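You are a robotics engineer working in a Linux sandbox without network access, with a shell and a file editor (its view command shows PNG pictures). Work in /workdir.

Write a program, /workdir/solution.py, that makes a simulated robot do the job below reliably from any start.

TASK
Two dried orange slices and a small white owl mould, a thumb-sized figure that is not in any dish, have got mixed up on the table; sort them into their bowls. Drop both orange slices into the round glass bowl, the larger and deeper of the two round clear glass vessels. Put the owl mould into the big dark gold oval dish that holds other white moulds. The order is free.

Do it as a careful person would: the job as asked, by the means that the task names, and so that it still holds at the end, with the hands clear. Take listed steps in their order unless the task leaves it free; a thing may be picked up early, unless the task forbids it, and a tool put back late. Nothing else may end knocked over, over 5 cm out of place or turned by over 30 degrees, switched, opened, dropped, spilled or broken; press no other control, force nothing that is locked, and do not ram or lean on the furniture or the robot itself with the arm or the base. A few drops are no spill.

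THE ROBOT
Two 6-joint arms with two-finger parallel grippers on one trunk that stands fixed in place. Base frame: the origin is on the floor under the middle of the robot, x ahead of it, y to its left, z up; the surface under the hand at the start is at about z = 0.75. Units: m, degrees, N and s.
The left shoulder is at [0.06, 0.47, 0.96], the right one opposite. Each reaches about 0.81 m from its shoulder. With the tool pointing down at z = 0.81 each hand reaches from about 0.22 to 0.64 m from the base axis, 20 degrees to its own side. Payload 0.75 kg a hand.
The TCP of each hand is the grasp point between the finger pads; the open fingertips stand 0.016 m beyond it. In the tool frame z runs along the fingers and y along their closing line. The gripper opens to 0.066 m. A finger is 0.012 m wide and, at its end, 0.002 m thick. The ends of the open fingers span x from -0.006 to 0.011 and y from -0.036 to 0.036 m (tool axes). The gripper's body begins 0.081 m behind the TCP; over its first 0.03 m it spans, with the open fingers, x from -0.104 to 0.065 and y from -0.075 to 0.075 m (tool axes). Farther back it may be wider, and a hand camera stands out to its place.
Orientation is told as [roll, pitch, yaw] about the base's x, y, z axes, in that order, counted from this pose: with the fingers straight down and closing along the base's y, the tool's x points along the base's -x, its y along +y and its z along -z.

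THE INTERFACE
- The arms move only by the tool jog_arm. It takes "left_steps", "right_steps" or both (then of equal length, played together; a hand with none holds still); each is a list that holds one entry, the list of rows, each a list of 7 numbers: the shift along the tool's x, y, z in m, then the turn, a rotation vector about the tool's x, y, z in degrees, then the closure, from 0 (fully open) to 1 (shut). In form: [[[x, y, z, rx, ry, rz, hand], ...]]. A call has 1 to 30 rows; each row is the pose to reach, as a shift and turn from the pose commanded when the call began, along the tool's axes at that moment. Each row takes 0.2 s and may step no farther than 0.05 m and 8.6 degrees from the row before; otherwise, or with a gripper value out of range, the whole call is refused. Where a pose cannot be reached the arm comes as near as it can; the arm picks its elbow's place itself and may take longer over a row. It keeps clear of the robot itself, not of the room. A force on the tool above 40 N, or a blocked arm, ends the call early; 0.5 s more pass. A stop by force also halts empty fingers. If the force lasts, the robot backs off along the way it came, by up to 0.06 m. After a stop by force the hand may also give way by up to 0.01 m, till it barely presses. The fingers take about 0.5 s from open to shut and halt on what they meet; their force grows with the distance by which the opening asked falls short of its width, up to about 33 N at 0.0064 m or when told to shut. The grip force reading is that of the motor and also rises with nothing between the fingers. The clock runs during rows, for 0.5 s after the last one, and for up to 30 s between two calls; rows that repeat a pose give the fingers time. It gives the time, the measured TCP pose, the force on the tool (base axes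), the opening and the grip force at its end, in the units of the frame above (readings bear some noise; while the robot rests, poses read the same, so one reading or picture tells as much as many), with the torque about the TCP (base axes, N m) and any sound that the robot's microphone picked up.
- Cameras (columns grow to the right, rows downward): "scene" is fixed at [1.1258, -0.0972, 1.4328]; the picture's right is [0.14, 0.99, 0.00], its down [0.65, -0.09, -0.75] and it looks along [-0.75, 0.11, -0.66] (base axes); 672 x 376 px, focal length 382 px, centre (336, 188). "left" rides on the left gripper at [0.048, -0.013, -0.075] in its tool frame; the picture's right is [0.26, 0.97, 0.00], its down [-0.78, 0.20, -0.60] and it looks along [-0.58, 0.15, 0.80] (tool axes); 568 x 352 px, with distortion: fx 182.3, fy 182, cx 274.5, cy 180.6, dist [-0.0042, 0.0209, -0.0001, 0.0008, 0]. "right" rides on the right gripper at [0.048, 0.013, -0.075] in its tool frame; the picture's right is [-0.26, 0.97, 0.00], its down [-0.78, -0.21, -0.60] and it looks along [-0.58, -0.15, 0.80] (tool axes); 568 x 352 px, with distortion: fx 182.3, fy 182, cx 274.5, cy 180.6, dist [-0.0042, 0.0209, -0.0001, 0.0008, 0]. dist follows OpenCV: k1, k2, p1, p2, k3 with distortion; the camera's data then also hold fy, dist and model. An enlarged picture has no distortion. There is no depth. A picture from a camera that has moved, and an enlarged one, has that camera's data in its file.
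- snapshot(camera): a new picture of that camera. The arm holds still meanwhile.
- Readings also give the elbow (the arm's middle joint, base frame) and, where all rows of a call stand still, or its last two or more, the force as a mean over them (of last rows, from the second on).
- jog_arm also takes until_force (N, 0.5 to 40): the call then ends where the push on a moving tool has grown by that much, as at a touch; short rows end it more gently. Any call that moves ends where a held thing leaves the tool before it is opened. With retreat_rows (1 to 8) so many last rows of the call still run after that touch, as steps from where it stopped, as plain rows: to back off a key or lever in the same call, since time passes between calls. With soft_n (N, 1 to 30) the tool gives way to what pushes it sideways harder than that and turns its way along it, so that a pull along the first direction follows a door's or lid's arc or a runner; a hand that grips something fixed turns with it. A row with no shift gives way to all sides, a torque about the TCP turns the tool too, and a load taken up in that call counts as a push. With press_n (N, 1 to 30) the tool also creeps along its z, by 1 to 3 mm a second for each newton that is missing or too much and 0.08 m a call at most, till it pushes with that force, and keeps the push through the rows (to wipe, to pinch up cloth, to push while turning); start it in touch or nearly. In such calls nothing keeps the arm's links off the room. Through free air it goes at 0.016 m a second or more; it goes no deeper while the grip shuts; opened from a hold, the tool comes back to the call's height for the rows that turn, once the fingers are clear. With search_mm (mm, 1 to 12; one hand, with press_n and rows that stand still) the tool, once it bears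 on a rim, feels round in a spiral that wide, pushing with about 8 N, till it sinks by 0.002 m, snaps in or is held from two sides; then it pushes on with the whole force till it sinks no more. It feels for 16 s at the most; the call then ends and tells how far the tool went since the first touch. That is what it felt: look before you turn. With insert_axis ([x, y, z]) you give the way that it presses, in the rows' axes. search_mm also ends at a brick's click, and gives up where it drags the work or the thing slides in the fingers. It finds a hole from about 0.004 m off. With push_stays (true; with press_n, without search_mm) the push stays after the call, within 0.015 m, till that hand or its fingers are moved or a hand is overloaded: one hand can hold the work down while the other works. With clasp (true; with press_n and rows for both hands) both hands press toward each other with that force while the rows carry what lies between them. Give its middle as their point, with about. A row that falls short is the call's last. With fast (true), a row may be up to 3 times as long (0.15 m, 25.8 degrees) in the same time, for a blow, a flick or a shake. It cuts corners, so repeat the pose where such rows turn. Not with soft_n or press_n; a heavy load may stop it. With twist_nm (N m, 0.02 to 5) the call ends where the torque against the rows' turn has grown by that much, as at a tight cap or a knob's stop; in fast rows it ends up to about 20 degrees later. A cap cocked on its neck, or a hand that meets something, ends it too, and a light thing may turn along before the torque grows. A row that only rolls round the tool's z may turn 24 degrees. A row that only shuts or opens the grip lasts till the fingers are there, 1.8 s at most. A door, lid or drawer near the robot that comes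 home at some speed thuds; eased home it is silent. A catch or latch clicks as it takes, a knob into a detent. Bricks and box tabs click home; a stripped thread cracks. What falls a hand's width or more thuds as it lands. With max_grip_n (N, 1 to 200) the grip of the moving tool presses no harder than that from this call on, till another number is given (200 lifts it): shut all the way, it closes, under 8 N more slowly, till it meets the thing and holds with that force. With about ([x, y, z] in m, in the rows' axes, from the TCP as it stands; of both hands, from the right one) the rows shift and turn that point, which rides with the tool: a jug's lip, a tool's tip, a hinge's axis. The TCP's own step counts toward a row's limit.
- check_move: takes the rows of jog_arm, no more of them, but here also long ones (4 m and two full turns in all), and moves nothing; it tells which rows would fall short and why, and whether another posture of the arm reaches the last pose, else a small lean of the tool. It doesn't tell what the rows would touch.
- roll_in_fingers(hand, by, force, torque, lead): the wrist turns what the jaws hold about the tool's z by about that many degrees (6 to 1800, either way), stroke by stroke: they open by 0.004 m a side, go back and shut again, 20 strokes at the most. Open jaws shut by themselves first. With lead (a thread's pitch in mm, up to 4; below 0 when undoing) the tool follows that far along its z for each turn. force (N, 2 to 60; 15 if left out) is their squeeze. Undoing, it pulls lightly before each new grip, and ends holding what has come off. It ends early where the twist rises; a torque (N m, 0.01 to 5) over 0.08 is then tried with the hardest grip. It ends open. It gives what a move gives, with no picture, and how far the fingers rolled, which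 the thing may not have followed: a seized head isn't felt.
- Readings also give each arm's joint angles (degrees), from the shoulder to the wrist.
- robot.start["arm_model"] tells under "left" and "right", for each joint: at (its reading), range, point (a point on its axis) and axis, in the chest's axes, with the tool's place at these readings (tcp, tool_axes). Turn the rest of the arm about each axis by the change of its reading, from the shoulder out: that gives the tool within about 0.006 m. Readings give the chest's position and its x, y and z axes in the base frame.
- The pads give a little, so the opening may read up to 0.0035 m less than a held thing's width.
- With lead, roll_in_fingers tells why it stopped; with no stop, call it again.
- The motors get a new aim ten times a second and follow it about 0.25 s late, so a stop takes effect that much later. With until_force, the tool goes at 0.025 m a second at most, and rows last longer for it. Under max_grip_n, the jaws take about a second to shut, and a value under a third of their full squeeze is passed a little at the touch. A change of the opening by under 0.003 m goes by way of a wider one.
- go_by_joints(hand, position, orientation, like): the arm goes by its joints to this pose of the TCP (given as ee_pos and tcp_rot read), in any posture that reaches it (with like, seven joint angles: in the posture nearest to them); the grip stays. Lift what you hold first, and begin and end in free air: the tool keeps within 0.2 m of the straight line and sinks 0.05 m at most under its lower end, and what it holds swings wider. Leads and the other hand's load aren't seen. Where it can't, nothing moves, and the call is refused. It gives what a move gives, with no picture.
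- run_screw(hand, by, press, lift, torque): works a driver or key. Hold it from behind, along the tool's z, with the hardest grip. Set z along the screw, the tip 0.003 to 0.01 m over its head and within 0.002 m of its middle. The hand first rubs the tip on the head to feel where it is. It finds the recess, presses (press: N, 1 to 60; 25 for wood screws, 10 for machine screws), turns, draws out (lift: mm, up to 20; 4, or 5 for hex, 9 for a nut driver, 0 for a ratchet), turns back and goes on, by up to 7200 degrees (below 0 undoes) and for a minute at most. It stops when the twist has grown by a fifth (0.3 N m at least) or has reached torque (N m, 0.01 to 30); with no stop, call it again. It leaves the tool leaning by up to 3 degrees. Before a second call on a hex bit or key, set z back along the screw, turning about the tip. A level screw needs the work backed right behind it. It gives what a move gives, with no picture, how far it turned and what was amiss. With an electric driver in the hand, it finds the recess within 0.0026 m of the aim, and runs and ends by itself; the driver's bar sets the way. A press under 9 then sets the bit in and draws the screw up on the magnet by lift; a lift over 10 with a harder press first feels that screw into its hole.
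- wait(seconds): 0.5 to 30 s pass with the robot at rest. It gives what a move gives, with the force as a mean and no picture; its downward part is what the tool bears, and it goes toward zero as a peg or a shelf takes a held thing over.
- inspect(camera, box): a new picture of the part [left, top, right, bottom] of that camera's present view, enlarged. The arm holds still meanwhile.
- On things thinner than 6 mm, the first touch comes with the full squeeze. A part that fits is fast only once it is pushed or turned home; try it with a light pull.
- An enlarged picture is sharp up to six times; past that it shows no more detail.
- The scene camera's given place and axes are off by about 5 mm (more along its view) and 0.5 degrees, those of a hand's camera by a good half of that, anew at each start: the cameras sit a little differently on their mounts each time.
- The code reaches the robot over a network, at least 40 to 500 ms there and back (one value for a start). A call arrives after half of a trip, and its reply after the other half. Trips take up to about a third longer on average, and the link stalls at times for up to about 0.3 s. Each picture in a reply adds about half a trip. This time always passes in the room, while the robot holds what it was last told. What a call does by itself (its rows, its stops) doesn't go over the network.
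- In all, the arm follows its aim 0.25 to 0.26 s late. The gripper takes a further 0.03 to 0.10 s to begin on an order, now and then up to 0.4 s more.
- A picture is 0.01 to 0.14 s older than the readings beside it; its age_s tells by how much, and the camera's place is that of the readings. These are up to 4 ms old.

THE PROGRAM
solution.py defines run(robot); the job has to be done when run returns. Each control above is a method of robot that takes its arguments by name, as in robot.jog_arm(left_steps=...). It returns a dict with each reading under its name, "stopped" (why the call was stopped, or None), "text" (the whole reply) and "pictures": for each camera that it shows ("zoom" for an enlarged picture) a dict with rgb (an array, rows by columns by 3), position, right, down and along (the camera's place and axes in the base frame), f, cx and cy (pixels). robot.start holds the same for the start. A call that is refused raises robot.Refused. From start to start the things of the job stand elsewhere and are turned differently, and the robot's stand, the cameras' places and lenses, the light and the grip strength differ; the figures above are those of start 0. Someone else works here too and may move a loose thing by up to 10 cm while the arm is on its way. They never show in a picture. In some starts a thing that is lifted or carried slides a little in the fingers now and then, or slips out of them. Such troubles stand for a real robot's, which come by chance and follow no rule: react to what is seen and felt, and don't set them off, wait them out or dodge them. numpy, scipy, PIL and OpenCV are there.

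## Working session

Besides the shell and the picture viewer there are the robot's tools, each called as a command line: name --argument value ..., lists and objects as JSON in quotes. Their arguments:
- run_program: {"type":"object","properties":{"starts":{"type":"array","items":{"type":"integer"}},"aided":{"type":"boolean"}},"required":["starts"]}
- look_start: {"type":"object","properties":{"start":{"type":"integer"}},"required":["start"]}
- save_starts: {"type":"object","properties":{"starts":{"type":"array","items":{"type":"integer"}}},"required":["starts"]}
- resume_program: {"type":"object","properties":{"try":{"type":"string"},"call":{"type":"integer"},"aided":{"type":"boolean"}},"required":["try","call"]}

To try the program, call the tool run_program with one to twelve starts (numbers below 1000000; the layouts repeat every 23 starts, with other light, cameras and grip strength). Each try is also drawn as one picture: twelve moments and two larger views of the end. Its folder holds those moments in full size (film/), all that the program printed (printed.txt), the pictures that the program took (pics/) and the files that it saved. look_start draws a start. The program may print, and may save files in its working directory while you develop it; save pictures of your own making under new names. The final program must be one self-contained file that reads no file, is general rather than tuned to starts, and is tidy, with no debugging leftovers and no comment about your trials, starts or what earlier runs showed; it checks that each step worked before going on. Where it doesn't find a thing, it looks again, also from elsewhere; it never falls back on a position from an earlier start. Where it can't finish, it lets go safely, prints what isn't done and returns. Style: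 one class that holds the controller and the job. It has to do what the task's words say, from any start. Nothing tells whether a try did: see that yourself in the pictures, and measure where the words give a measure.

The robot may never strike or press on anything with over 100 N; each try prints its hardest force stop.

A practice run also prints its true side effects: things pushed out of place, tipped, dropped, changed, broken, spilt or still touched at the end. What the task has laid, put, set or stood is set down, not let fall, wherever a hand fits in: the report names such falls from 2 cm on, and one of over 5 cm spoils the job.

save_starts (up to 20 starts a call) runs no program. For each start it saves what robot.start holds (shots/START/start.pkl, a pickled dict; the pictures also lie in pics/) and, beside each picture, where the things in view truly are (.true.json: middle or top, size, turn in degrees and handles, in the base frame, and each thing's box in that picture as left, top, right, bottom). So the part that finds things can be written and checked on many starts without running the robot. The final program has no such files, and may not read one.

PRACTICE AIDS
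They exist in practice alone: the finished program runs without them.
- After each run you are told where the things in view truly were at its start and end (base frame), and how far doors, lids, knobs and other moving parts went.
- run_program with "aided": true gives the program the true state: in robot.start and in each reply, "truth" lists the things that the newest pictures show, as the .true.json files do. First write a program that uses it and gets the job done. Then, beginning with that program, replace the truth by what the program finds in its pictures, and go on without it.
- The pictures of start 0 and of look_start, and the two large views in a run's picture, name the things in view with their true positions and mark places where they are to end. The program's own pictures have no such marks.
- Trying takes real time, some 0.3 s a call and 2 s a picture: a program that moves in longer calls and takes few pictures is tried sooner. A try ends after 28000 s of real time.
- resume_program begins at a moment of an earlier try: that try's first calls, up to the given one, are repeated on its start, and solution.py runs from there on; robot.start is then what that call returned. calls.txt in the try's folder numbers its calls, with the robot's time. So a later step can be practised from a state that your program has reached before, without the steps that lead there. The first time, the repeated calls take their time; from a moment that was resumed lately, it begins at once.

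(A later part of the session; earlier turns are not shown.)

```bash
cd /workdir && cat src/e_job.py | head -300
```

```text
# ---------------------------------------------------------------- the controller and the job

WORK = (0.17, 0.80, -0.45, 0.45)  # where things are looked for
OBSTACLES = ("cup", "bottle", "square glass", "tealight glass")
LOOKS = {"owl": ("standing owl", "lying owl"),
         "slice": ("large slice", "small slice", "upturned large slice", "upturned small slice")}
VESSELS = {"owl": "dish", "slice": "bowl"}
GRASPS = {  # opening before the grasp, opening asked for, range of the held width, squeeze, heights of the looks
    "owl": Record(opening=0.052, shut=0.015, widths=(0.022, 0.036), force=15, looks=(0.06, 0.048)),
    "slice": Record(opening=0.05, shut=0.028, widths=(0.0295, 0.042), force=5, looks=(0.045, 0.016)),
}
LEANS = (-10, 0, 6, 12, 18, 24, 30, 35)
FAR_BOX, NEAR_BOX, TIP_BOX = (132, 0, 416, 176), (62, 0, 488, 264), (190, 96, 360, 202)  # parts of a hand's picture
RIM = TABLE + 0.072  # of the bowl
RELEASE = 0.014  # how far the fingers open to let go
SLIDE = 0.03  # how far a thing may slide down between the fingers and still be held
FRESH_DOUBT = 0.006  # how far off a hand may show the table after a long way
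ROUNDS = 16


class Sorter:
    """Controls both arms and does the job.

    Poses are (position, axes) on the map.  A step that has not worked raises RuntimeError."""

    def __init__(self, robot):
        self.robot, self.state = robot, robot.start
        self.arms = {hand: make_arm(robot.start, hand) for hand in SIDE}
        self.scene = self.chart = self.litter = self.room = None
        self.known, self.loose, self.moulds, self.empty_places = {}, [], [], []
        self.wanted, self.lifted = {"owl": 1, "slice": 2}, set()

    # ------------------------------------------------------------ readings

    def joints(self, hand):
        return np.radians(self.state[hand + "_joint angles"])[JOINTS]

    def opening(self, hand):
        return self.state[hand + "_gripper_width"]

    def read_pose(self, hand):
        rot = Rotation.from_euler("xyz", self.state[hand + "_tcp_rot"], degrees=True).as_matrix()
        return np.array(self.state[hand + "_ee_pos"]), rot @ DOWN

    def pose(self, hand):
        (pos, rot), error = self.read_pose(hand), self.arms[hand].error
        return pos + error[:3], turn(error[3:]) @ rot

    def holds(self, hand):
        load = self.arms[hand].load
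        return bool(load) and load.grasp.widths[0] < self.opening(hand) < load.grasp.widths[1]

    def check_hold(self, hand):
        if not self.holds(hand):
            raise RuntimeError(f"the {self.arms[hand].load.thing.kind} is not between the fingers")

    # ------------------------------------------------------------ moving

    def send(self, hand, aims, **options):
        """Command these joint angles one after the other, as rows of tool steps."""
        arm, steps = self.arms[hand], []
        for before, aim in zip([arm.aim] + aims, aims):
            (pos, rot, _), (next_pos, next_rot, _) = forward(arm, before), forward(arm, aim)
            size = max(np.linalg.norm(next_pos - pos) / 0.04, np.linalg.norm(turn_vector(rot.T @ next_rot)) / 0.11)
            steps += list(np.linspace(before, aim, int(size) + 2)[1:])
        for part in np.array_split(steps, len(steps) // 30 + 1):
            pos, rot, _ = forward(arm, arm.aim)
            rows = [np.r_[(next_pos - pos) @ rot, np.degrees(turn_vector(rot.T @ next_rot)), arm.closure].tolist()
                    for next_pos, next_rot, _ in (forward(arm, aim) for aim in part)]
            self.state = self.robot.jog_arm(**{hand + "_steps": [rows]}, **options)
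            arm.aim = self.joints(hand) if self.state["stopped"] else part[-1]
            if self.state["stopped"]:
                raise RuntimeError(f"the {hand} arm was stopped: {self.state['stopped']}")

    def glide(self, hand, poses, pace=0.03, learn=True):
        """Go through these poses in straight lines, leading each joint by its play."""
        arm = self.arms[hand]
        angles = passed = self.joints(hand)
        here, aim, aims = forward(arm, angles)[:2], arm.aim, []
        moved, rising = np.zeros(6, bool), np.zeros(6, int)
        for pos, rot in poses:
            rot = turn(-arm.error[3:]) @ rot
            goal = within_reach(arm, pos - arm.error[:3], rot), rot
            size = max(np.linalg.norm(goal[0] - here[0]), np.linalg.norm(turn_vector(rot @ here[1].T)) / 4)
            for share in np.linspace(0, 1, int(1.4 * size / pace) + 2)[1:]:
                angles = inverse(arm, *between(here, goal, share * share * (3 - 2 * share)), angles)
                moves = np.abs(angles - passed) > 0.001
                moved, rising = moved | moves, np.where(moves, angles > passed, rising)
                aim, passed = np.where(moves, (angles + arm.lead[rising, range(6)], angles), (aim, passed))
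                aims.append(aim)
            here = goal
        self.send(hand, aims + [aim] * 2)
        if learn:
            lead = np.clip(aim - self.joints(hand), *(PLAY[rising, range(6)] + [[-0.025], [0.025]]))
            arm.lead[rising[moved], moved.nonzero()[0]] = lead[moved]

    def settle(self, hand, pos, rot, tolerance=0.002):
        """Go straight to a pose and correct what the hand then lacks."""
        for _ in range(4):
            self.glide(hand, [(pos, rot)], pace=0.015)
            miss = self.pose(hand)[0] - pos
            if np.hypot(*miss[:2]) < tolerance and abs(miss[2]) < 2 * tolerance:
                return
        if np.linalg.norm(miss) > 4 * tolerance:
            raise RuntimeError(f"the {hand} hand does not get to its place")

    def touch_down(self, hand, pos, rot, leeway):
        """Sink toward a pose until the hand is pushed back or stays behind; above it, only a firm touch counts."""
        level = last = self.pose(hand)[0][2] - pos[2]
        forces = []
        while level > -0.012:
            level -= max(0.001, level / 4)
            self.glide(hand, [(pos + level * UP, rot)], learn=False)
            reached, force = self.pose(hand)[0][2] - pos[2], self.state[hand + "_mean force"][2]
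            push = force - np.percentile(forces, 75) if len(forces) > 2 and reached > level else 0
            lag = reached - level if last - reached < 0.0006 else 0
            if max(push / 3, lag / 0.0025) > np.interp(reached, [0.001, 0.005], [1, 3.5]):
                if reached > leeway:
                    raise RuntimeError("something is in the way under the hand")
                return
            last = reached
            forces.append(force)
        raise RuntimeError("nothing was felt under the hand")

    def travel(self, hand, pos, rot):
        """Rise, cross over and come down, on the way that is lowest and passes over the fewest things."""
        arm, start, goal = self.arms[hand], self.pose(hand), (pos, rot)
        points = hand_points(self.opening(hand))
        if arm.load:
            has_slid = self.opening(hand) < arm.load.width - 0.0015
            points = np.r_[points, arm.load.points + [0, 0, SLIDE * has_slid]]
        middle, half_turned = between(start, goal, 0.5)
        outward = (middle - arm.shoulder) * [1, 1, 0]
        if half_turned[:, 0] @ outward > 0.5 * np.linalg.norm(outward):
            half_turned = turn(np.pi * UP) @ half_turned
        ways = []
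        for detour in (0, 0.12, -0.12, 0.25, -0.25, 0.4, -0.4):
            via = middle + detour * np.cross(UP, pos - start[0]), half_turned
            if detour and (via[0][0] < min(start[0][0], pos[0]) or stretch(arm, *via) > REACH):
                continue
            way = [between(*ends, share) for ends in ((start, via), (via, goal)) for share in np.linspace(0, 1, 12)]
            hull = np.array([place + points @ axes.T for place, axes in way])
            lifts = (np.maximum(look_up(self.room[..., -1], ROOM, hull), TABLE + 0.02) - hull[..., 2]).max(1)
            level = max([place[2] + lift for (place, _), lift in zip(way, lifts) if lift > 0], default=TABLE)
            over = np.mean([look_up(self.room[..., -1], ROOM, place) > 0 for place, _ in way]) if arm.load else 0
            ways.append((level + 0.03 * abs(detour) + 0.15 * over, level, via))
        _, level, via = min(ways, key=lambda way: way[0])
        poses = [(np.append(place[:2], max(place[2], level)), axes) for place, axes in (start, via, goal)]
        self.glide(hand, poses + [goal], pace=0.025 if arm.load else 0.04)
        if arm.load:
            self.check_hold(hand)

    def grip(self, hand, opening, force=200):
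        arm = self.arms[hand]
        arm.closure = 1 - min(opening / FULL_OPENING, 1)
        self.send(hand, [arm.aim] * 5, max_grip_n=force)

    def tuck(self, hand, aside=False):
        """Put the hand where it is out of the cameras' way, or out of the other hand's."""
        arm, side = self.arms[hand], SIDE[hand]
        pos = np.array([0.27, 0.52 * side, 1.08] if aside else [0.14, 0.25 * side, 1.06])
        rot = tool_axes(0 if aside else -60 * side, 0)
        if arm.aim is not None:
            if np.linalg.norm(self.read_pose(hand)[0] - pos) < 0.04:
                return
            self.travel(hand, pos, rot)
        angles = Rotation.from_matrix(rot @ DOWN).as_euler("xyz", degrees=True)
        self.state = self.robot.go_by_joints(hand=hand, position=pos.tolist(), orientation=angles.tolist())
        arm.aim, arm.lead = inverse(arm, pos, rot, self.joints(hand)), PLAY.copy()

    # ------------------------------------------------------------ looking

    def picture(self, camera, box):
        return make_view(self.robot.inspect(camera=camera, box=[int(edge) for edge in box])["pictures"]["zoom"])

    def look_scene(self, area):
        """The scene camera's view of an area, joined from enlarged parts."""
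        whole = make_view(self.robot.start["pictures"]["scene"])
        size = np.array(whole.mask.shape[::-1])
        pixels = np.clip(project(whole, list(product(area[:2], area[2:], (TABLE, TABLE + 0.04)))), 0, size)
        part = size / 3
        low = np.minimum(pixels.min(0), size - part)
        high = np.maximum(pixels.max(0) - part, low)
        counts = np.ceil((high - low) / (part - 2)).astype(int) + 1
        corners = product(*map(np.linspace, low, high, counts))
        view = join_tiles([self.picture("scene", [*corner, *(corner + part)]) for corner in corners])
        return altered(view, pos=self.scene.pos, rot=self.scene.rot) if self.scene else view

    def locate_camera(self, hand):
        view, (pos, rot) = self.picture(hand, TIP_BOX), self.read_pose(hand)
        self.arms[hand].camera = camera_place(altered(view, pos=(view.pos - pos) @ rot, rot=rot.T @ view.rot))

    def hand_picture(self, hand, box):
        """The hand's view as the readings place it, without the fingers and what they hold."""
        view, (pos, rot), arm = self.picture(hand, box), self.read_pose(hand), self.arms[hand]
        if arm.camera is not None:
            view.pos = pos + rot @ arm.camera
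        for part in finger_corners(self.opening(hand)) + ([arm.load.points] if arm.load else []):
            hide(view, pos + part @ rot.T, 0.04)
        return view

    def place_view(self, hand, view, tcp, doubt):
        """Match a hand's view to the map, and take from that how far the hand is from its readings."""
        arm = self.arms[hand]
        guess = shifted(view, arm.error, tcp)
        for wider in (doubt, 0.015) if doubt == FRESH_DOUBT else (doubt,):
            fitted = register(guess, tcp + arm.error[:3], self.chart, wider)
            if fitted:
                arm.error = np.r_[arm.error[:3] + fitted.change[:3], turn_vector(fitted.rot @ view.rot.T)]
                return fitted
        return guess

    def look(self, hand, doubt):
        return self.place_view(hand, self.hand_picture(hand, NEAR_BOX), self.read_pose(hand)[0], doubt)

    def look_around(self, middle):
        """Pictures from above by both hands, each as (hand, view as read, TCP as read)."""
        pictures = []
        for hand, side in SIDE.items():
            for ahead, aside, heading in ((0.18, 0.16, -25), (0.03, -0.04, -35), (0.0, 0.17, -15)):
                for lean in range(5, 45, 5):
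                    rot = tool_axes(heading * side, lean)
                    sight, camera = rot @ [-0.19, 0, 0.98], rot @ [0.048, -0.013 * side, -0.075]
                    pos = on_plane(np.array([middle + ahead, aside * side, TABLE]), sight, 1.05 + camera[2]) - camera
                    if stretch(self.arms[hand], pos, rot) < 0.565:
                        break
                self.travel(hand, pos, rot)
                if self.arms[hand].camera is None and self.arms[hand].closure == 0:
                    self.locate_camera(hand)
                pictures.append((hand, self.hand_picture(hand, FAR_BOX), self.read_pose(hand)[0]))
            self.tuck(hand)
        return pictures

    # ------------------------------------------------------------ keeping track of the things

    def draw_room(self, without=None):
        things = [thing for thing in [*self.known.values(), *self.loose] if thing is not without]
        bodies = [drawn(thing.body + self.moulds * (thing.kind == "dish"), thing.xy, thing.yaw) for thing in things]
        self.room = make_room(np.max([drawn([PLATFORM])] + bodies, 0))

    def stands_free(self, thing):
        return not any(lies_in(thing.xy, other.body[0] * 0.85, other) for other in self.known.values())

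    def find_again(self, thing, views, reach=0.012):
        """Tell whether the views show a thing within this reach of where it was, and if so, note its place."""
        matches = find_any(views, LOOKS["slice"] if thing.kind == "slice" else [thing.name], around(thing.xy, reach))
        if thing.kind == "dish" and score_in_place(views, thing) > 0.75 * max([1] + [match.score for match in matches]):
            return True
        for match in sorted(matches, key=lambda match: distance(match, thing)):
            faint = thing.score >= 1 and match.score > 0.6 and distance(match, thing) < 0.004
            if (faint or match.score >= 1) and (thing.kind not in LOOKS or self.stands_free(match)):
                thing.xy, thing.yaw = match.xy, thing.yaw + (match.yaw - thing.yaw + np.pi / 2) % np.pi - np.pi / 2
                return True
        return False

    def has_moved(self, thing, view=None):
        """Find a thing again in a hand's view, or a vessel with the scene camera; tell whether it has moved."""
        before = thing.xy
        if not (view and self.find_again(thing, [view])):
            view = self.look_scene(around(before, 0.2)) if thing.kind in VESSELS.values() else view
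            if not any(self.find_again(thing, [view], reach) for reach in (0.012, 0.12)):
                self.empty_places.append(before)
                raise RuntimeError(f"the {thing.kind} is not seen where it was")
        return np.linalg.norm(thing.xy - before) > 0.007

    def owl_is_in_dish(self, scene):
        """Whether something pale has joined the moulds in the dish."""
        dish = self.known["dish"]
        now, before = (drawn(moulds, dish.xy, dish.yaw) for moulds in (mould_tiers(scene, dish), self.moulds))
        return ((now > 0) & (cv2.dilate(before, disc(0.006)) == 0)).sum() * ROOM.step ** 2 > 0.0005

    def find_loose(self, views, least):
        """Find what is still to be sorted, taking scores from `least` on; tell whether all of it is seen."""
        if "owl" in self.lifted and "dish" in self.known and self.owl_is_in_dish(views[0]):
            self.wanted["owl"] = 0
        self.loose = []
        for kind in ("owl", "slice") if self.wanted["owl"] else ("slice",):
            matches = [match for match in find_any(views, LOOKS[kind], WORK) if self.stands_free(match)
                       and sum(np.linalg.norm(match.xy - xy) < 0.015 for xy in self.empty_places) < 2]
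            if kind == "slice":
                self.wanted[kind] = max(self.wanted[kind], sum(match.score >= 1 for match in matches[:2]))
            self.loose += [match for match in matches[:self.wanted[kind]] if match.score >= least]
        return len(self.loose) == sum(self.wanted.values())

    def survey(self, scene):
        """Add the hands' views to the scene camera's, correct the map by them, and find all that stands there."""
        self.known["candle"] = find([scene], "candle", WORK)[0]
        self.draw_room()
        slices = [thing.xy[0] for thing in find_any([scene], LOOKS["slice"][:2], WORK) if thing.score >= 1]
        pictures = self.look_around(np.clip(np.mean(slices), 0.27, 0.42) if slices else 0.35)
        if self.scene is None:
            sightings = [(hand, view, tcp, register(view, tcp, self.chart, 0.015)) for hand, view, tcp in pictures]
            self.scene = scene = adjust_scene(scene, [sighting for sighting in sightings if sighting[3]])
            self.chart = make_chart(scene)
            self.known["candle"] = find([scene], "candle", WORK)[0]
        views = [scene] + [self.place_view(*picture, 0.015) for picture in pictures]
        for name in OBSTACLES:
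            self.find_fixture(name, [views], (0.17, 0.77, *WORK[2:]))
```

```bash
cd /workdir && cat src/e_job.py | tail -n +301; cat dev/tail.py
```

```text
        for name in VESSELS.values():
            self.find_fixture(name, [[view] for view in views], WORK)
        self.litter = litter_map(views)
        return views

    def find_fixture(self, name, sets_of_views, area):
        """Find a vessel or an obstacle: where it was, or else anywhere, in one set of views after the other."""
        if name in self.known and self.find_again(self.known[name], sets_of_views[0]):
            return
        self.known.pop(name, None)
        for views in sets_of_views:
            for thing in find(views, name, area, 1):
                if thing.score >= 1:
                    self.known[name] = thing
                    if name == "dish":
                        self.moulds = mould_tiers(sets_of_views[0][0], thing)
                    return

    def take_stock(self, thorough):
        """See how things stand: with the scene camera, and if that leaves a doubt, with the hands' too."""
        for hand in SIDE:
            self.tuck(hand)
        scene = self.look_scene(WORK)
        self.chart = make_chart(scene)
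        if thorough or not (all([self.find_again(thing, [scene]) for thing in self.known.values()])
                            and self.find_loose([scene], 1)):
            self.find_loose(self.survey(scene), 0.75)
        self.draw_room()

    # ------------------------------------------------------------ planning

    def stance_at(self, hand, thing, places, points, leans, headings=None):
        """The best stance for taking this thing from one of these places on the table, or for leaving it there."""
        def penalty(spots, rot):
            tips = spots[:, None] + np.array([[0, -0.03, TIP], [0, 0.03, TIP]]) @ rot.T
            return look_up(self.litter, ROOM, tips).sum(1) + 5 * rot[2, 0] ** 2 * (thing.kind == "slice")

        return best_stance(self.arms[hand], self.room, lambda rot: grasp_place(thing, places, rot), points, leans,
                           headings, penalty)

    def free_places(self, places):
        """Those of the places that have the most room around them."""
        gaps = cv2.distanceTransform((self.room[..., 1] == 0).astype(np.uint8), cv2.DIST_L2, 5) * ROOM.step
        gaps = np.minimum(look_up(gaps, ROOM, places), 0.05)
        best = np.argsort(-gaps)[:40]
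        return places[best[gaps[best] > 0.018]]

    def plan_bowl(self, hand, thing):
        points, places = hand_points(0.046), self.known["bowl"].xy[None]
        return best_stance(self.arms[hand], self.room, lambda rot: grasp_place(thing, places, rot, RIM + 0.004),
                           points[points[:, 2] < -0.02], LEANS[1:])

    def plan_dish(self, hand, thing, lean):
        dish = self.known["dish"]
        places = lattice(np.arange(-0.1, 0.11, 0.006))[:, :2] + dish.xy
        places = self.free_places(places[[lies_in(xy, DISH_FLOOR, dish) for xy in places]])
        return best_stance(self.arms[hand], self.room, lambda rot: grasp_place(thing, places, rot),
                           np.r_[hand_points(0.03 + RELEASE), held_points(thing, lean)], [lean])

    def plan_relay(self, hand, thing, lean):
        """A clear place on the table, toward the thing's vessel, that both hands reach with ease."""
        toward = self.known[VESSELS[thing.kind]].xy - thing.xy
        places = np.array([thing.xy + share * toward + [ahead, 0]
                           for share, ahead in product(np.linspace(0.1, 0.9, 17), np.linspace(0, 0.1, 6))])
        near = np.linalg.norm(places[:, None] - [arm.shoulder[:2] for arm in self.arms.values()], axis=2).max(1) < 0.61
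        clean = look_up(cv2.dilate(self.litter, disc(0.025)), ROOM, places) < 0.9
        points = np.r_[hand_points(GRASPS[thing.kind].opening), held_points(thing, lean)]
        return self.stance_at(hand, thing, self.free_places(places[near & clean]), points, [lean])

    def plan(self, thing):
        """The hand, the grasp and the end of the way for a thing: its vessel, or the other hand's reach."""
        if VESSELS[thing.kind] not in self.known:
            raise RuntimeError(f"the {VESSELS[thing.kind]} is not found")
        self.draw_room(without=thing)
        headings = np.degrees(thing.yaw) + np.array([-6, 0, 6, 174, 180, 186]) if thing.name == "lying owl" else None
        points, plans = hand_points(GRASPS[thing.kind].opening), []
        for hand in SIDE:
            drop = self.plan_bowl(hand, thing) if thing.kind == "slice" else None
            for lean in LEANS:
                grasp = self.stance_at(hand, thing, thing.xy[None], points, [lean], headings)
                if np.isfinite(grasp.cost):
                    end = drop or self.plan_dish(hand, thing, lean)
                    plans.append(Record(hand=hand, grasp=grasp, end=end, relay=False, cost=grasp.cost + end.cost))
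        if min([plan.cost for plan in plans], default=0) > 8:
            for plan in list(plans):
                end = self.plan_relay(plan.hand, thing, plan.grasp.lean)
                plans.append(altered(plan, end=end, relay=True, cost=plan.grasp.cost + end.cost + 5))
        plans = [plan for plan in plans if np.isfinite(plan.cost)]
        if not plans:
            raise RuntimeError(f"no hand can take the {thing.kind} to its place")
        return min(plans, key=lambda plan: plan.cost)

    # ------------------------------------------------------------ the steps

    def approach(self, thing):
        """Come down over a thing with open fingers, following it if it is moved; give the plan."""
        grasp = GRASPS[thing.kind]
        for _ in range(5):
            plan = self.plan(thing)
            hand, rot = plan.hand, plan.grasp.rot
            for other, side in SIDE.items():
                if other != hand:
                    self.tuck(other, aside=np.linalg.norm(thing.xy - [0.14, 0.25 * side]) < 0.3)
            self.arms[hand].closure = 1 - grasp.opening / FULL_OPENING
            self.draw_room()
            self.travel(hand, plan.grasp.pos - 0.14 * rot[:, 2], rot)
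            if self.has_moved(thing, self.look(hand, FRESH_DOUBT)):
                continue
            for move, above, doubt in zip((self.travel, self.settle), grasp.looks, (0.002, 0.001)):
                move(hand, grasp_place(thing, thing.xy, rot) + above * UP, rot)
                if self.has_moved(thing, self.look(hand, doubt)):
                    self.rise(hand)
                    break
            else:
                return plan
        raise RuntimeError(f"the {thing.kind} does not stay in its place")

    def pick(self, thing, hand, stance):
        arm, grasp, rot = self.arms[hand], GRASPS[thing.kind], stance.rot
        pos = grasp_place(thing, thing.xy, rot)
        if thing.kind == "slice":
            self.settle(hand, pos + 0.006 * UP, rot, 0.0012)
            self.touch_down(hand, pos, rot, 0.005)
        else:
            for above in (0.022, 0.0):
                self.settle(hand, pos + above * UP, rot)
        self.grip(hand, grasp.shut, grasp.force)
        here = self.pose(hand)[0]
        arm.load = Record(thing=thing, grasp=grasp, points=held_points(thing, stance.lean), home=(here, rot),
                          offset=(here - pos) * UP, width=self.opening(hand))
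        self.check_hold(hand)
        self.loose = [other for other in self.loose if other is not thing]
        self.lifted.add(thing.kind)
        self.draw_room()
        self.glide(hand, [(here + 0.025 * UP, rot)], pace=0.01)
        self.check_hold(hand)

    def rise(self, hand):
        pos, rot = self.pose(hand)
        self.glide(hand, [(pos + 0.07 * UP, rot)], pace=0.015)

    def let_go(self, hand):
        self.grip(hand, self.opening(hand) + RELEASE)
        self.arms[hand].load = None
        self.rise(hand)

    def set_down(self, hand, pos, rot):
        """Lower what the hand holds until it rests, and leave it there."""
        self.settle(hand, pos + (SLIDE + 0.008) * UP, rot, 0.003)
        self.check_hold(hand)
        self.touch_down(hand, pos, rot, SLIDE)
        self.let_go(hand)

    def put_on_table(self, hand, pos, rot):
        self.travel(hand, pos + 0.05 * UP, rot)
        self.look(hand, 0.003)
        self.set_down(hand, pos, rot)

    def drop_into_bowl(self, hand):
        bowl, load = self.known["bowl"], self.arms[hand].load
        for _ in range(5):
            self.draw_room()
            stance = self.plan_bowl(hand, load.thing)
            if not np.isfinite(stance.cost):
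                raise RuntimeError("the bowl is out of this hand's reach")
            rot = stance.rot
            self.travel(hand, stance.pos - 0.08 * rot[:, 2], rot)
            if self.has_moved(bowl, self.look(hand, 0.002)):
                continue
            self.settle(hand, grasp_place(load.thing, bowl.xy, rot, RIM + 0.035), rot, 0.003)
            if self.has_moved(bowl, self.look(hand, 0.001)):
                continue
            for above in (0.018, 0.004):
                self.settle(hand, grasp_place(load.thing, bowl.xy, rot, RIM + above) + load.offset, rot)
            self.check_hold(hand)
            self.let_go(hand)
            matches = find_any([self.look(hand, 0.001)], LOOKS["slice"], around(bowl.xy, 0.012))
            if not any(match.score > 0.5 and distance(match, bowl) < 0.02 for match in matches):
                raise RuntimeError("the slice is not seen in the bowl")
            self.wanted["slice"] -= 1
            return
        raise RuntimeError("the bowl does not stay in its place")

    def put_into_dish(self, hand, lean):
        load = self.arms[hand].load
        for _ in range(5):
            self.draw_room()
            stance = self.plan_dish(hand, load.thing, lean)
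            if not np.isfinite(stance.cost):
                raise RuntimeError("this hand finds no room in the dish")
            self.travel(hand, stance.pos + 0.055 * UP, stance.rot)
            if not self.has_moved(self.known["dish"]):
                return self.set_down(hand, stance.pos + load.offset, stance.rot)
        raise RuntimeError("the dish does not stay in its place")

    def sort(self, thing):
        plan = self.approach(thing)
        self.pick(thing, plan.hand, plan.grasp)
        if plan.relay:
            self.put_on_table(plan.hand, plan.end.pos + self.arms[plan.hand].load.offset, plan.end.rot)
        elif thing.kind == "slice":
            self.drop_into_bowl(plan.hand)
        else:
            self.put_into_dish(plan.hand, plan.grasp.lean)

    def is_over_bowl(self, hand):
        pos, rot = self.pose(hand)
        return np.linalg.norm((pos + TIP * rot[:, 2])[:2] - self.known["bowl"].xy) < 0.02

    def recover(self):
        """Put back what a hand still holds, count a slice that has slipped into the bowl, and lift the hands."""
        for hand, arm in self.arms.items():
            with suppress(RuntimeError, self.robot.Refused):
                if self.holds(hand):
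                    self.put_on_table(hand, *arm.load.home)
                elif arm.load and arm.load.thing.kind == "slice" and self.is_over_bowl(hand):
                    self.wanted["slice"] -= 1
            with suppress(RuntimeError, self.robot.Refused):
                if arm.load:
                    self.let_go(hand)
                elif self.pose(hand)[0][2] < TABLE + 0.12:
                    self.rise(hand)
            arm.load = None

    def run(self):
        setbacks = 0
        for count in range(ROUNDS + 1):
            try:
                self.take_stock(thorough=not count or setbacks > 0)
                if not self.loose or count == ROUNDS:
                    break
                self.sort(self.loose[setbacks // 3 % len(self.loose)])
                setbacks = 0
            except (RuntimeError, self.robot.Refused) as setback:
                print("Looking again:", setback)
                setbacks += 1
                self.recover()
        for kind, count in self.wanted.items():
            if count:
                print(f"Not done: {count} {kind} not seen to go into the {VESSELS[kind]}.")


def run(robot):
    Sorter(robot).run()


# ================================================================ development logging
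import pickle as _pk, time as _tm, traceback as _tb
np.set_printoptions(precision=1, suppress=True, linewidth=200)
_LOG = open("dev_log.txt", "w"); _VIEWS = []; _CALLS = [0]; _ME = []


def _p(*a):
    t = _ME[0].state["time_s"] if _ME else 0
    print(f"[{_CALLS[0]:3d} {t:6.1f}]", *a, file=_LOG, flush=True)


def _mm(x):
    return np.asarray(x) * 1000


class _Rob:
    def __init__(self, robot):
        self._r = robot; self.start = robot.start; self.Refused = robot.Refused

    def __getattr__(self, name):
        f = getattr(self._r, name)

        def g(**k):
            _CALLS[0] += 1
            return f(**k)
        return g


def _wrap(name, before=None, after=None):
    old = getattr(Sorter, name)

    def new(self, *a, **k):
        if before: before(self, *a, **k)
        t = _tm.process_time()
        try:
            r = old(self, *a, **k)
        except Exception as e:
            _p("  !!", name, repr(e), [s.opening(h) for s in _ME for h in SIDE]); raise
        if after: after(self, r, _tm.process_time() - t, *a, **k)
        return r
    setattr(Sorter, name, new)


def _th(t):
    return f"{t.name.replace(' ','_')}({t.xy[0]*1000:.0f},{t.xy[1]*1000:.0f} y{np.degrees(t.yaw):.0f} s{t.score:.2f})"


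def _st(s):
    return f"pos{_mm(s.pos)} lean{s.lean} gap{s.gap*1000:.0f} cost{s.cost:.1f} head{np.degrees(np.arctan2(-s.rot[1,0],-s.rot[0,0])):.0f}" if np.isfinite(s.cost) else "none"


def _miss(self, hand, pos, rot):
    p, r = self.pose(hand)
    return f"miss{_mm(p - pos)} rot{np.degrees(turn_vector(r @ rot.T))} F{np.array(self.state.get(hand + '_mean force', self.state[hand + '_ft_force']))} w{self.opening(hand)*1000:.1f}"


def _keep(self, r, dt, hand, view, tcp, doubt):
    e = self.arms[hand].error
    _VIEWS.append(dict(call=_CALLS[0], hand=hand, view=r, pose=self.pose(hand), opening=self.opening(hand)))
    _p("  view", len(_VIEWS) - 1, hand, "n", len(getattr(r, "rays", [])), "err", _mm(e[:3]), np.degrees(e[3:]), f"cpu{dt:.1f}")


_wrap("place_view", after=_keep)
_wrap("look_scene", after=lambda s, r, dt, *a: _VIEWS.append(dict(call=_CALLS[0], hand="scene", view=r)))
_wrap("take_stock", after=lambda s, r, dt, *a, **k: _p("STOCK", s.wanted, *map(_th, s.loose), "|", *map(_th, s.known.values())))
_wrap("plan", after=lambda s, r, dt, t: _p("PLAN", _th(t), r.hand, "relay" * r.relay, _st(r.grasp), "->", _st(r.end), f"cpu{dt:.1f}"))
_wrap("has_moved", after=lambda s, r, dt, t, *a, **k: _p("  spot", _th(t), "MOVED" * bool(r), _LAST[0]))
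_LAST = [None]; _fa = find_any


def find_any(*a):
    r = _fa(*a); _LAST[0] = " ".join(_th(t) for t in r[:3]); return r


_wrap("survey", before=lambda s, *a: _p("SURVEY"))
_wrap("find_again", after=lambda s, r, dt, t, *a: r or _p("  unseen", _th(t), _LAST[0]))
_wrap("owl_is_in_dish", after=lambda s, r, dt, *a: r or _p("  owl not in dish"))
_wrap("locate_camera", after=lambda s, r, dt, h: _p("  CAMERA", h, None if s.arms[h].camera is None else _mm(s.arms[h].camera) - [48, -13 * SIDE[h], -75]))
_wrap("drop_into_bowl", after=lambda s, r, dt, h: _p("  DROPPED", _LAST[0]))
_wrap("glide", after=lambda s, r, dt, h, poses, *a, **k: "learn" in k and _p("    sink", _miss(s, h, *poses[-1])))
_wrap("settle", after=lambda s, r, dt, h, p, rot, *a: _p("  settle", _mm(p), _miss(s, h, p, rot)))
_wrap("travel", after=lambda s, r, dt, h, p, rot: _p(" travel", h, _mm(p), _miss(s, h, p, rot), f"cpu{dt:.1f}"))
_wrap("touch_down", after=lambda s, r, dt, h, p, rot, *a, **k: _p("  touch", _mm(p), _miss(s, h, p, rot)))
_wrap("grip", after=lambda s, r, dt, h, o, *a, **k: _p("  grip", o, f"w{s.opening(h)*1000:.1f} f{s.state[h+'_gripper_force']}"))
_wrap("check_hold", after=lambda s, r, dt, h: _p(f"  hold w{s.opening(h)*1000:.1f} f{s.state[h+'_gripper_force']}"))


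def run(robot):
    sorter = Sorter(_Rob(robot)); _ME.append(sorter)
    try:
        sorter.run()
    except Exception:
        _p(_tb.format_exc()); print(_tb.format_exc()[-400:])
    _p("END")
    _pk.dump(_VIEWS, open("views.pkl", "wb"))
```

```bash
cd /workdir && grep -v "sink\|hold\|settle" runs/017_start10/dev_log.txt | cut -c1-260 | head -120; ls runs/017_start10
```

```text
[  8    3.4] SURVEY
[  9   14.2]  travel left [ 459.4  193.5 1050. ] miss[1.2 0.3 0.6] rot[0.3 0.1 0. ] F[-17.4  11.6  -9.4] w66.2 cpu0.1
[ 10   14.2]   CAMERA left [ 2.4  0.8 -0.7]
[ 12   19.4]  travel left [ 292.9   16.2 1050. ] miss[ 0.1 -0.2 -0.7] rot[-0.3  0.1  0.1] F[-7.6 17.3 -7.9] w66.2 cpu0.1
[ 14   23.4]  travel left [ 274.2  195.9 1050. ] miss[0.2 0.4 1.9] rot[-0.4 -0.2  0.1] F[  7.8 -12.3   3.8] w66.2 cpu0.0
[ 16   28.1]  travel left [ 140.  250. 1060.] miss[0.4 0.9 1.2] rot[-0.5 -0.2 -0. ] F[  5.  -10.4   4.8] w66.2 cpu0.0
[ 18   33.4]  travel right [ 459.4 -193.5 1050. ] miss[ 1.1  1.  -1. ] rot[-0.1 -0.  -0.1] F[-15.2 -10.6  -8.6] w65.7 cpu0.1
[ 19   33.4]   CAMERA right [1.2 1.8 0.6]
[ 21   38.5]  travel right [ 292.9  -16.2 1050. ] miss[-1.3  1.6 -1.1] rot[ 0.1 -0.1  0.3] F[ -8.2 -19.   -8.8] w65.7 cpu0.0
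[ 23   42.5]  travel right [ 274.2 -195.9 1050. ] miss[-0.4  0.3  0.1] rot[ 0.3 -0.1  0. ] F[ 7.7 11.2  3. ] w65.7 cpu0.1
[ 25   47.2]  travel right [ 140. -250. 1060.] miss[-0.4 -0.6  2.1] rot[ 0.2 -0.   0.1] F[4.8 9.9 4. ] w65.7 cpu0.1
[ 26   48.3]   view 1 left n 110 err [-1.  -5.3 -2.8] [ 0.4 -1.1 -3.4] cpu0.4
[ 26   48.3]   view 2 left n 130 err [-2.  -5.5 -2.8] [-0.  -1.3 -3.3] cpu0.4
[ 26   48.3]   view 3 left n 143 err [-1.6 -4.6 -3.6] [-0.2 -1.3 -3.5] cpu0.4
[ 26   48.3]   view 4 right n 120 err [-5.4  2.2 -6.4] [-0.4 -1.8 -4.3] cpu0.4
[ 26   48.3]   view 5 right n 133 err [-2.8  2.2 -3.9] [ 0.7 -1.1 -4.5] cpu0.4
[ 26   48.3]   view 6 right n 151 err [-0.6  3.4 -4.3] [ 0.  -1.3 -4.2] cpu0.4
[ 26   48.3] STOCK {'owl': 1, 'slice': 2} standing_owl(336,132 y0 s1.60) large_slice(331,28 y0 s1.99) small_slice(336,-146 y0 s1.89) | candle(659,-104 y0 s1.56) cup(489,87 y0 s1.51) bottle(516,151 y0 s1.19) square_glass(457,1 y-2 s1.40) tealight_glass(500,-336
[ 26   48.3] PLAN standing_owl(336,132 y0 s1.60) left  pos[336.7 130.6 778.8] lean24 gap22 cost0.9 head-51 -> pos[650.5 184.  778.8] lean24 gap12 cost2.6 head-34 cpu0.6
[ 27   82.2]  travel left [300.5 174.6 906.7] miss[-0.9  2.   1.3] rot[ 0.1  0.2 -0.2] F[-1.2 -0.9  5.7] w51.9 cpu0.1
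[ 28   82.2]   view 7 left n 133 err [-1.5 -6.  -0.7] [ 0.5 -1.8 -3.6] cpu0.4
[ 28   82.2]   spot standing_owl(336,132 y0 s1.60)  standing_owl(336,132 y0 s1.26)
[ 29   85.8]  travel left [336.7 130.6 838.8] miss[ 0.6 -0.6 -2.1] rot[-0.1 -0.1  0.3] F[ 0.6 -1.2  5.9] w51.9 cpu0.0
[ 30   85.8]   view 8 left n 170 err [-2.2 -6.8  0.5] [ 1.1 -1.6 -3.7] cpu0.3
[ 30   85.8]   spot standing_owl(336,132 y0 s1.60)  standing_owl(336,132 y0 s1.30)
[ 32   88.4]   view 9 left n 140 err [-2.3 -7.   0.3] [ 1.2 -1.4 -3.7] cpu0.3
[ 32   88.4]   spot standing_owl(336,132 y0 s1.60)  standing_owl(336,132 y0 s1.28)
[ 35   96.1]   grip 0.015 w29.1 f13.5
[ 37  104.7]  travel left [650.5 184.  833.8] miss[-4.4  0.2 -9.2] rot[0.2 0.9 0.1] F[-20.3   8.5   1.8] w29.1 cpu0.2
[ 41  104.7]   spot dish(665,135 y78 s1.62)  dish(664,134 y79 s1.11) dish(696,114 y41 s0.80)
[ 57  131.4]   touch [650.5 184.  776.4] miss[3.7 0.9 2.1] rot[ 0.1 -1.   0.1] F[-10.7   3.8   4.3] w29.1
[ 58  133.5]   grip 0.0431 w42.7 f0.0
[ 60  143.0]  travel left [ 140.  250. 1060.] miss[2.5 3.3 8.1] rot[-1.9 -1.6 -0.4] F[ 3.3 -4.2 -4. ] w42.7 cpu0.2
[ 67  144.2] STOCK {'owl': 0, 'slice': 2} large_slice(331,29 y0 s1.64) small_slice(335,-147 y0 s1.58) | candle(659,-104 y0 s1.56) cup(490,87 y0 s1.51) bottle(516,153 y0 s1.19) square_glass(458,1 y-2 s1.40) tealight_glass(500,-337 y0 s2.33) dish(665,135 y78 s1.
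[ 67  144.2]   !! plan RuntimeError('the bowl is not found') [0.0427, 0.0657]
[ 73  144.2] SURVEY
[ 74  162.5]  travel left [ 471.9  193.5 1050. ] miss[-0.3  0.5 -0.8] rot[-0.   0.2 -0. ] F[-18.6  11.4  -9.9] w42.7 cpu0.0
[ 76  166.9]  travel left [ 305.4   16.2 1050. ] miss[ 0.9  0.2 -2.4] rot[-0.   0.2  0.3] F[-10.4  20.5 -10.1] w42.7 cpu0.0
[ 78  170.8]  travel left [ 286.7  195.9 1050. ] miss[-2.6  1.7  4.9] rot[ 0. -0. -0.] F[  8.7 -12.3   4. ] w42.7 cpu0.0
[ 80  175.5]  travel left [ 140.  250. 1060.] miss[-0.  -0.5 -0.9] rot[-0.8 -0.4 -0.2] F[ 5.6 -9.9  4.8] w42.7 cpu0.0
[ 82  181.6]  travel right [ 471.9 -193.5 1050. ] miss[1.9 1.3 0.7] rot[-0.1  0.2 -0.1] F[-16.1 -10.1  -8.6] w65.7 cpu0.1
[ 84  185.9]  travel right [ 305.4  -16.2 1050. ] miss[-2.3 -2.1 -0.8] rot[ 0.2 -0.1 -0.2] F[ -8.9 -18.4  -9. ] w65.7 cpu0.0
[ 86  189.8]  travel right [ 286.7 -195.9 1050. ] miss[-0.8 -3.1  1.7] rot[-0.  -0.2  0.1] F[ 8.  10.8  3.6] w65.7 cpu0.0
[ 88  194.6]  travel right [ 140. -250. 1060.] miss[-0.6  0.1  2. ] rot[ 0.4 -0.3 -0.1] F[4.9 9.3 4.1] w65.7 cpu0.0
[ 89  195.7]   view 13 left n 114 err [-2.8 -5.6 -3. ] [ 0.4 -1.4 -3.4] cpu0.4
[ 89  195.7]   view 14 left n 138 err [-1.9 -5.7 -2.3] [ 0.  -1.2 -3.3] cpu0.4
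[ 89  195.7]   view 15 left n 177 err [-1.4 -4.1 -3.9] [-0.2 -1.4 -3.5] cpu0.4
[ 89  195.7]   view 16 right n 116 err [-7.7  1.  -7.5] [-0.3 -2.1 -4.4] cpu0.4
[ 89  195.7]   view 17 right n 146 err [-3.1  1.8 -4. ] [ 0.5 -1.  -4.5] cpu0.4
[ 89  195.7]   view 18 right n 140 err [-1.1  2.8 -4.7] [-0.2 -1.4 -4.3] cpu0.4
[ 89  195.7] STOCK {'owl': 0, 'slice': 2} large_slice(331,29 y0 s1.99) small_slice(335,-147 y0 s1.89) | candle(659,-104 y0 s1.56) cup(489,88 y0 s1.51) bottle(515,150 y0 s1.19) square_glass(457,1 y-4 s1.40) tealight_glass(500,-336 y0 s2.33) dish(665,135 y78 s1.
[ 89  195.7]   !! plan RuntimeError('the bowl is not found') [0.0427, 0.0657]
[ 95  195.7] SURVEY
[ 96  229.3]  travel left [ 471.9  193.5 1050. ] miss[ 0.1 -1.1  0.9] rot[ 0.1 -0.2  0.4] F[-18.9  11.9 -10.2] w42.7 cpu0.1
[ 98  233.6]  travel left [ 305.4   16.2 1050. ] miss[-1.6 -2.9 -3.1] rot[ 0.1  0.5 -0.7] F[-10.5  21.7 -10.1] w42.7 cpu0.1
[100  237.6]  travel left [ 286.7  195.9 1050. ] miss[-0.6  1.3  3.2] rot[-0.5 -0.2  0.4] F[  7.8 -10.6   2.7] w42.7 cpu0.1
[102  242.3]  travel left [ 140.  250. 1060.] miss[-0.3  0.5  2. ] rot[-0.5 -0.2 -0.2] F[  5.4 -10.6   4.6] w42.7 cpu0.0
[104  248.3]  travel right [ 471.9 -193.5 1050. ] miss[2.  0.1 1.9] rot[0.1 0.2 0. ] F[-17.4 -10.8  -9.4] w65.7 cpu0.0
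[106  252.6]  travel right [ 305.4  -16.2 1050. ] miss[-0.3 -1.1 -0.9] rot[-0.1  0.  -0.2] F[ -7.  -14.2  -5.5] w65.7 cpu0.1
[108  256.5]  travel right [ 286.7 -195.9 1050. ] miss[1.3 1.  2.2] rot[ 0.5 -0.5  0. ] F[ 7.9 11.1  3.4] w65.7 cpu0.0
[110  261.3]  travel right [ 140. -250. 1060.] miss[-1.2 -1.   2.8] rot[ 0.8 -0.3  0.3] F[5.3 9.6 4.1] w65.7 cpu0.1
[111  262.5]   view 20 left n 125 err [-2.2 -5.2 -3.2] [ 0.3 -1.3 -3.4] cpu0.4
[111  262.5]   view 21 left n 138 err [-1.5 -6.3 -2.3] [ 0.1 -1.  -3.3] cpu0.4
[111  262.5]   view 22 left n 180 err [-1.1 -4.1 -3.7] [-0.3 -1.3 -3.5] cpu0.4
[111  262.5]   view 23 right n 118 err [-6.2  1.8 -6.4] [-0.5 -1.7 -4.5] cpu0.4
[111  262.5]   view 24 right n 141 err [-3.1  1.8 -4. ] [ 0.5 -1.1 -4.5] cpu0.4
[111  262.5]   view 25 right n 150 err [-1.2  3.3 -4.7] [-0.2 -1.3 -4.3] cpu0.4
[111  262.5] STOCK {'owl': 0, 'slice': 2} large_slice(331,28 y0 s1.99) small_slice(335,-147 y0 s1.88) | candle(659,-104 y0 s1.56) cup(489,88 y0 s1.51) bottle(516,151 y0 s1.19) square_glass(457,0 y-2 s1.40) tealight_glass(500,-336 y0 s2.33) dish(665,135 y78 s1.
[111  262.5]   !! plan RuntimeError('the bowl is not found') [0.0427, 0.0657]
[117  262.5] SURVEY
[118  292.9]  travel left [ 471.9  193.5 1050. ] miss[ 0.9  1.8 -0.4] rot[0.2 0.1 0.2] F[-19.   12.1 -10.4] w42.7 cpu0.0
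[120  297.3]  travel left [ 305.4   16.2 1050. ] miss[-1.2 -0.4  0.1] rot[-0.1 -0.1  0.1] F[-10.   21.1 -10.4] w42.7 cpu0.0
[122  301.2]  travel left [ 286.7  195.9 1050. ] miss[-5.4  1.6  0.5] rot[-0.2 -0.2 -0.5] F[  8.2 -12.3   5.1] w42.7 cpu0.0
[124  305.9]  travel left [ 140.  250. 1060.] miss[ 1.3 -2.8  4.4] rot[-0.9 -0.  -0.2] F[  5.4 -10.6   4.9] w42.7 cpu0.1
[126  312.0]  travel right [ 471.9 -193.5 1050. ] miss[-1.5  0.5  0.7] rot[ 0.1  0.1 -0. ] F[-17.1 -10.4  -9.1] w65.7 cpu0.0
[128  316.3]  travel right [ 305.4  -16.2 1050. ] miss[-0.   0.1 -2.1] rot[-0.2 -0.1 -0.1] F[ -9.5 -18.9  -9.1] w65.7 cpu0.0
[130  320.2]  travel right [ 286.7 -195.9 1050. ] miss[-0.2 -0.5  1. ] rot[ 0.2 -0.1  0.1] F[ 8.  11.1  3.2] w65.7 cpu0.0
[132  324.9]  travel right [ 140. -250. 1060.] miss[-0.3 -1.9  3.7] rot[ 0.3 -0.4  0.3] F[4.7 9.4 4.4] w65.7 cpu0.0
[133  326.1]   view 27 left n 120 err [-3.5 -5.3 -3.4] [ 0.3 -1.6 -3.4] cpu0.3
[133  326.1]   view 28 left n 142 err [-1.8 -6.1 -2.5] [ 0.1 -1.1 -3.3] cpu0.3
[133  326.1]   view 29 left n 173 err [-0.9 -4.  -3.6] [-0.3 -1.2 -3.5] cpu0.3
[133  326.1]   view 30 right n 117 err [-6.1  1.5 -6.3] [-0.4 -1.7 -4.4] cpu0.3
[133  326.1]   view 31 right n 143 err [-2.7  2.3 -4.1] [ 0.5 -1.  -4.6] cpu0.3
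[133  326.1]   view 32 right n 144 err [-1.1  3.1 -4.7] [-0.2 -1.3 -4.3] cpu0.3
[133  326.1] STOCK {'owl': 0, 'slice': 2} large_slice(331,28 y0 s1.99) small_slice(335,-147 y0 s1.88) | candle(659,-104 y0 s1.56) cup(489,88 y0 s1.51) bottle(515,151 y0 s1.19) square_glass(457,0 y-2 s1.40) tealight_glass(500,-336 y0 s2.33) dish(665,135 y78 s1.
[133  326.1]   !! plan RuntimeError('the bowl is not found') [0.0427, 0.0657]
[139  326.1] SURVEY
[140  350.7]  travel left [ 471.9  193.5 1050. ] miss[2.  1.2 0.8] rot[ 0.2 -0.   0.2] F[-18.8  11.8 -10.1] w42.7 cpu0.0
[142  355.0]  travel left [ 305.4   16.2 1050. ] miss[-1.4 -1.1 -1.4] rot[-0.3  0.3  0.2] F[-10.4  20.9 -10.1] w42.7 cpu0.0
[144  358.9]  travel left [ 286.7  195.9 1050. ] miss[-1.6 -2.  -0.1] rot[-0.3 -0.2 -0.4] F[  8.5 -12.5   5.2] w42.7 cpu0.0
[146  363.6]  travel left [ 140.  250. 1060.] miss[-0.4  1.2  3.5] rot[-0.8 -0.3 -0.1] F[  5.3 -10.2   4.6] w42.7 cpu0.1
[148  369.7]  travel right [ 471.9 -193.5 1050. ] miss[-1.9  0.6 -0.8] rot[ 0.   0.1 -0. ] F[-17.2 -10.6  -8.7] w65.7 cpu0.1
[150  374.0]  travel right [ 305.4  -16.2 1050. ] miss[ 1.2  2.9 -0.3] rot[-0.2  0.   0.3] F[ -9.9 -19.3  -9.6] w65.7 cpu0.0
[152  377.9]  travel right [ 286.7 -195.9 1050. ] miss[ 1.4 -1.7  1.6] rot[ 0.4 -0.4 -0.3] F[ 7.9 11.1  3.6] w65.7 cpu0.0
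[154  382.6]  travel right [ 140. -250. 1060.] miss[ 0.8 -0.4  2.6] rot[ 0.6 -0.5  0.1] F[4.7 9.3 4.5] w65.7 cpu0.1
[155  383.8]   view 34 left n 117 err [-2.9 -3.5 -3.1] [ 0.1 -1.4 -3.5] cpu0.4
[155  383.8]   view 35 left n 142 err [-1.8 -5.8 -2.5] [ 0.  -1.1 -3.3] cpu0.5
[155  383.8]   view 36 left n 180 err [-1.  -4.5 -3.7] [-0.3 -1.3 -3.5] cpu0.4
[155  383.8]   view 37 right n 115 err [-5.6  1.4 -6.1] [-0.4 -1.7 -4.4] cpu0.3
[155  383.8]   view 38 right n 142 err [-2.9  1.9 -4.1] [ 0.5 -1.1 -4.6] cpu0.5
[155  383.8]   view 39 right n 144 err [-1.   3.3 -4.6] [-0.2 -1.3 -4.3] cpu0.4
[155  383.8] STOCK {'owl': 0, 'slice': 2} large_slice(331,29 y0 s1.99) small_slice(335,-147 y0 s1.88) | candle(659,-104 y0 s1.56) cup(489,88 y0 s1.51) bottle(515,151 y0 s1.19) square_glass(457,0 y-2 s1.40) tealight_glass(500,-336 y0 s2.33) dish(665,135 y78 s1.
[155  383.8] PLAN small_slice(335,-147 y0 s1.88) right  pos[ 337.8 -145.1  767. ] lean0 gap22 cost0.3 head34 -> pos[441.9  61.9 845. ] lean30 gap22 cost1.5 head54 cpu0.2
[156  409.5]  travel right [ 337.8 -145.1  907. ] miss[1.2 2.3 0.1] rot[ 0.3 -0.3 -0.3] F[-9.  -9.8 -0.2] w50.0 cpu0.1
[157  409.5]   view 40 right n 127 err [-1.2  3.6 -3.5] [-0.6 -1.3 -3.9] cpu0.4
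[157  409.5]   spot small_slice(336,-147 y0 s1.88)  small_slice(336,-147 y0 s1.58)
[158  413.0]  travel right [ 338.3 -145.1  812. ] miss[ 0.4 -2.6 -0.6] rot[-0.1  0.   0.1] F[1.1 2.4 4.8] w50.0 cpu0.0
[159  413.0]   view 41 right n 185 err [-1.4  4.5 -2.7] [-0.7 -1.2 -3.6] cpu0.3
[159  413.0]   spot small_slice(335,-147 y0 s1.88)  small_slice(335,-147 y0 s1.59)
[161  415.9]   view 42 right n 108 err [-1.6  4.6 -2.4] [-0.6 -1.2 -3.5] cpu0.2
[161  415.9]   spot small_slice(335,-146 y0 s1.88)  small_slice(335,-146 y0 s1.59)
[170  430.6]   touch [ 337.8 -144.6  767. ] miss[ 0.1 -0.5 -1.2] rot[-0.1  0.1 -0.4] F[-3.  -4.1 10.7] w50.4
[171  433.5]   grip 0.028 w33.9 f2.8
[173  441.2]  travel right [418.4  29.5 914.3] miss[-0.7 -3.6 -6.6] rot[-1.   0.8 -0. ] F[-10.3 -13.1   0.6] w31.6 cpu0.1
[174  441.2]   view 43 right n 56 err [-5.7 -0.6 -0.1] [ 0.2 -0.2 -3.7] cpu0.3
[174  441.2]   unseen bowl(443,63 y0 s1.08) bowl(442,69 y0 s0.56)
[178  441.2]   unseen bowl(443,63 y0 s1.08) bowl(430,70 y0 s0.48)
[178  441.2]   unseen bowl(443,63 y0 s1.08) bowl(499,90 y0 s0.60) bowl(477,169 y0 s0.55) bowl(554,102 y0 s0.55)
[178  441.2]   !! has_moved RuntimeError('the bowl is not seen where it was') [0.0427, 0.0316]
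[178  441.2]   !! drop_into_bowl RuntimeError('the bowl is not seen where it was') [0.0427, 0.0316]
calls.txt
dev_log.txt
film
film.png
pics
printed.txt
solution.py
views.pkl
```

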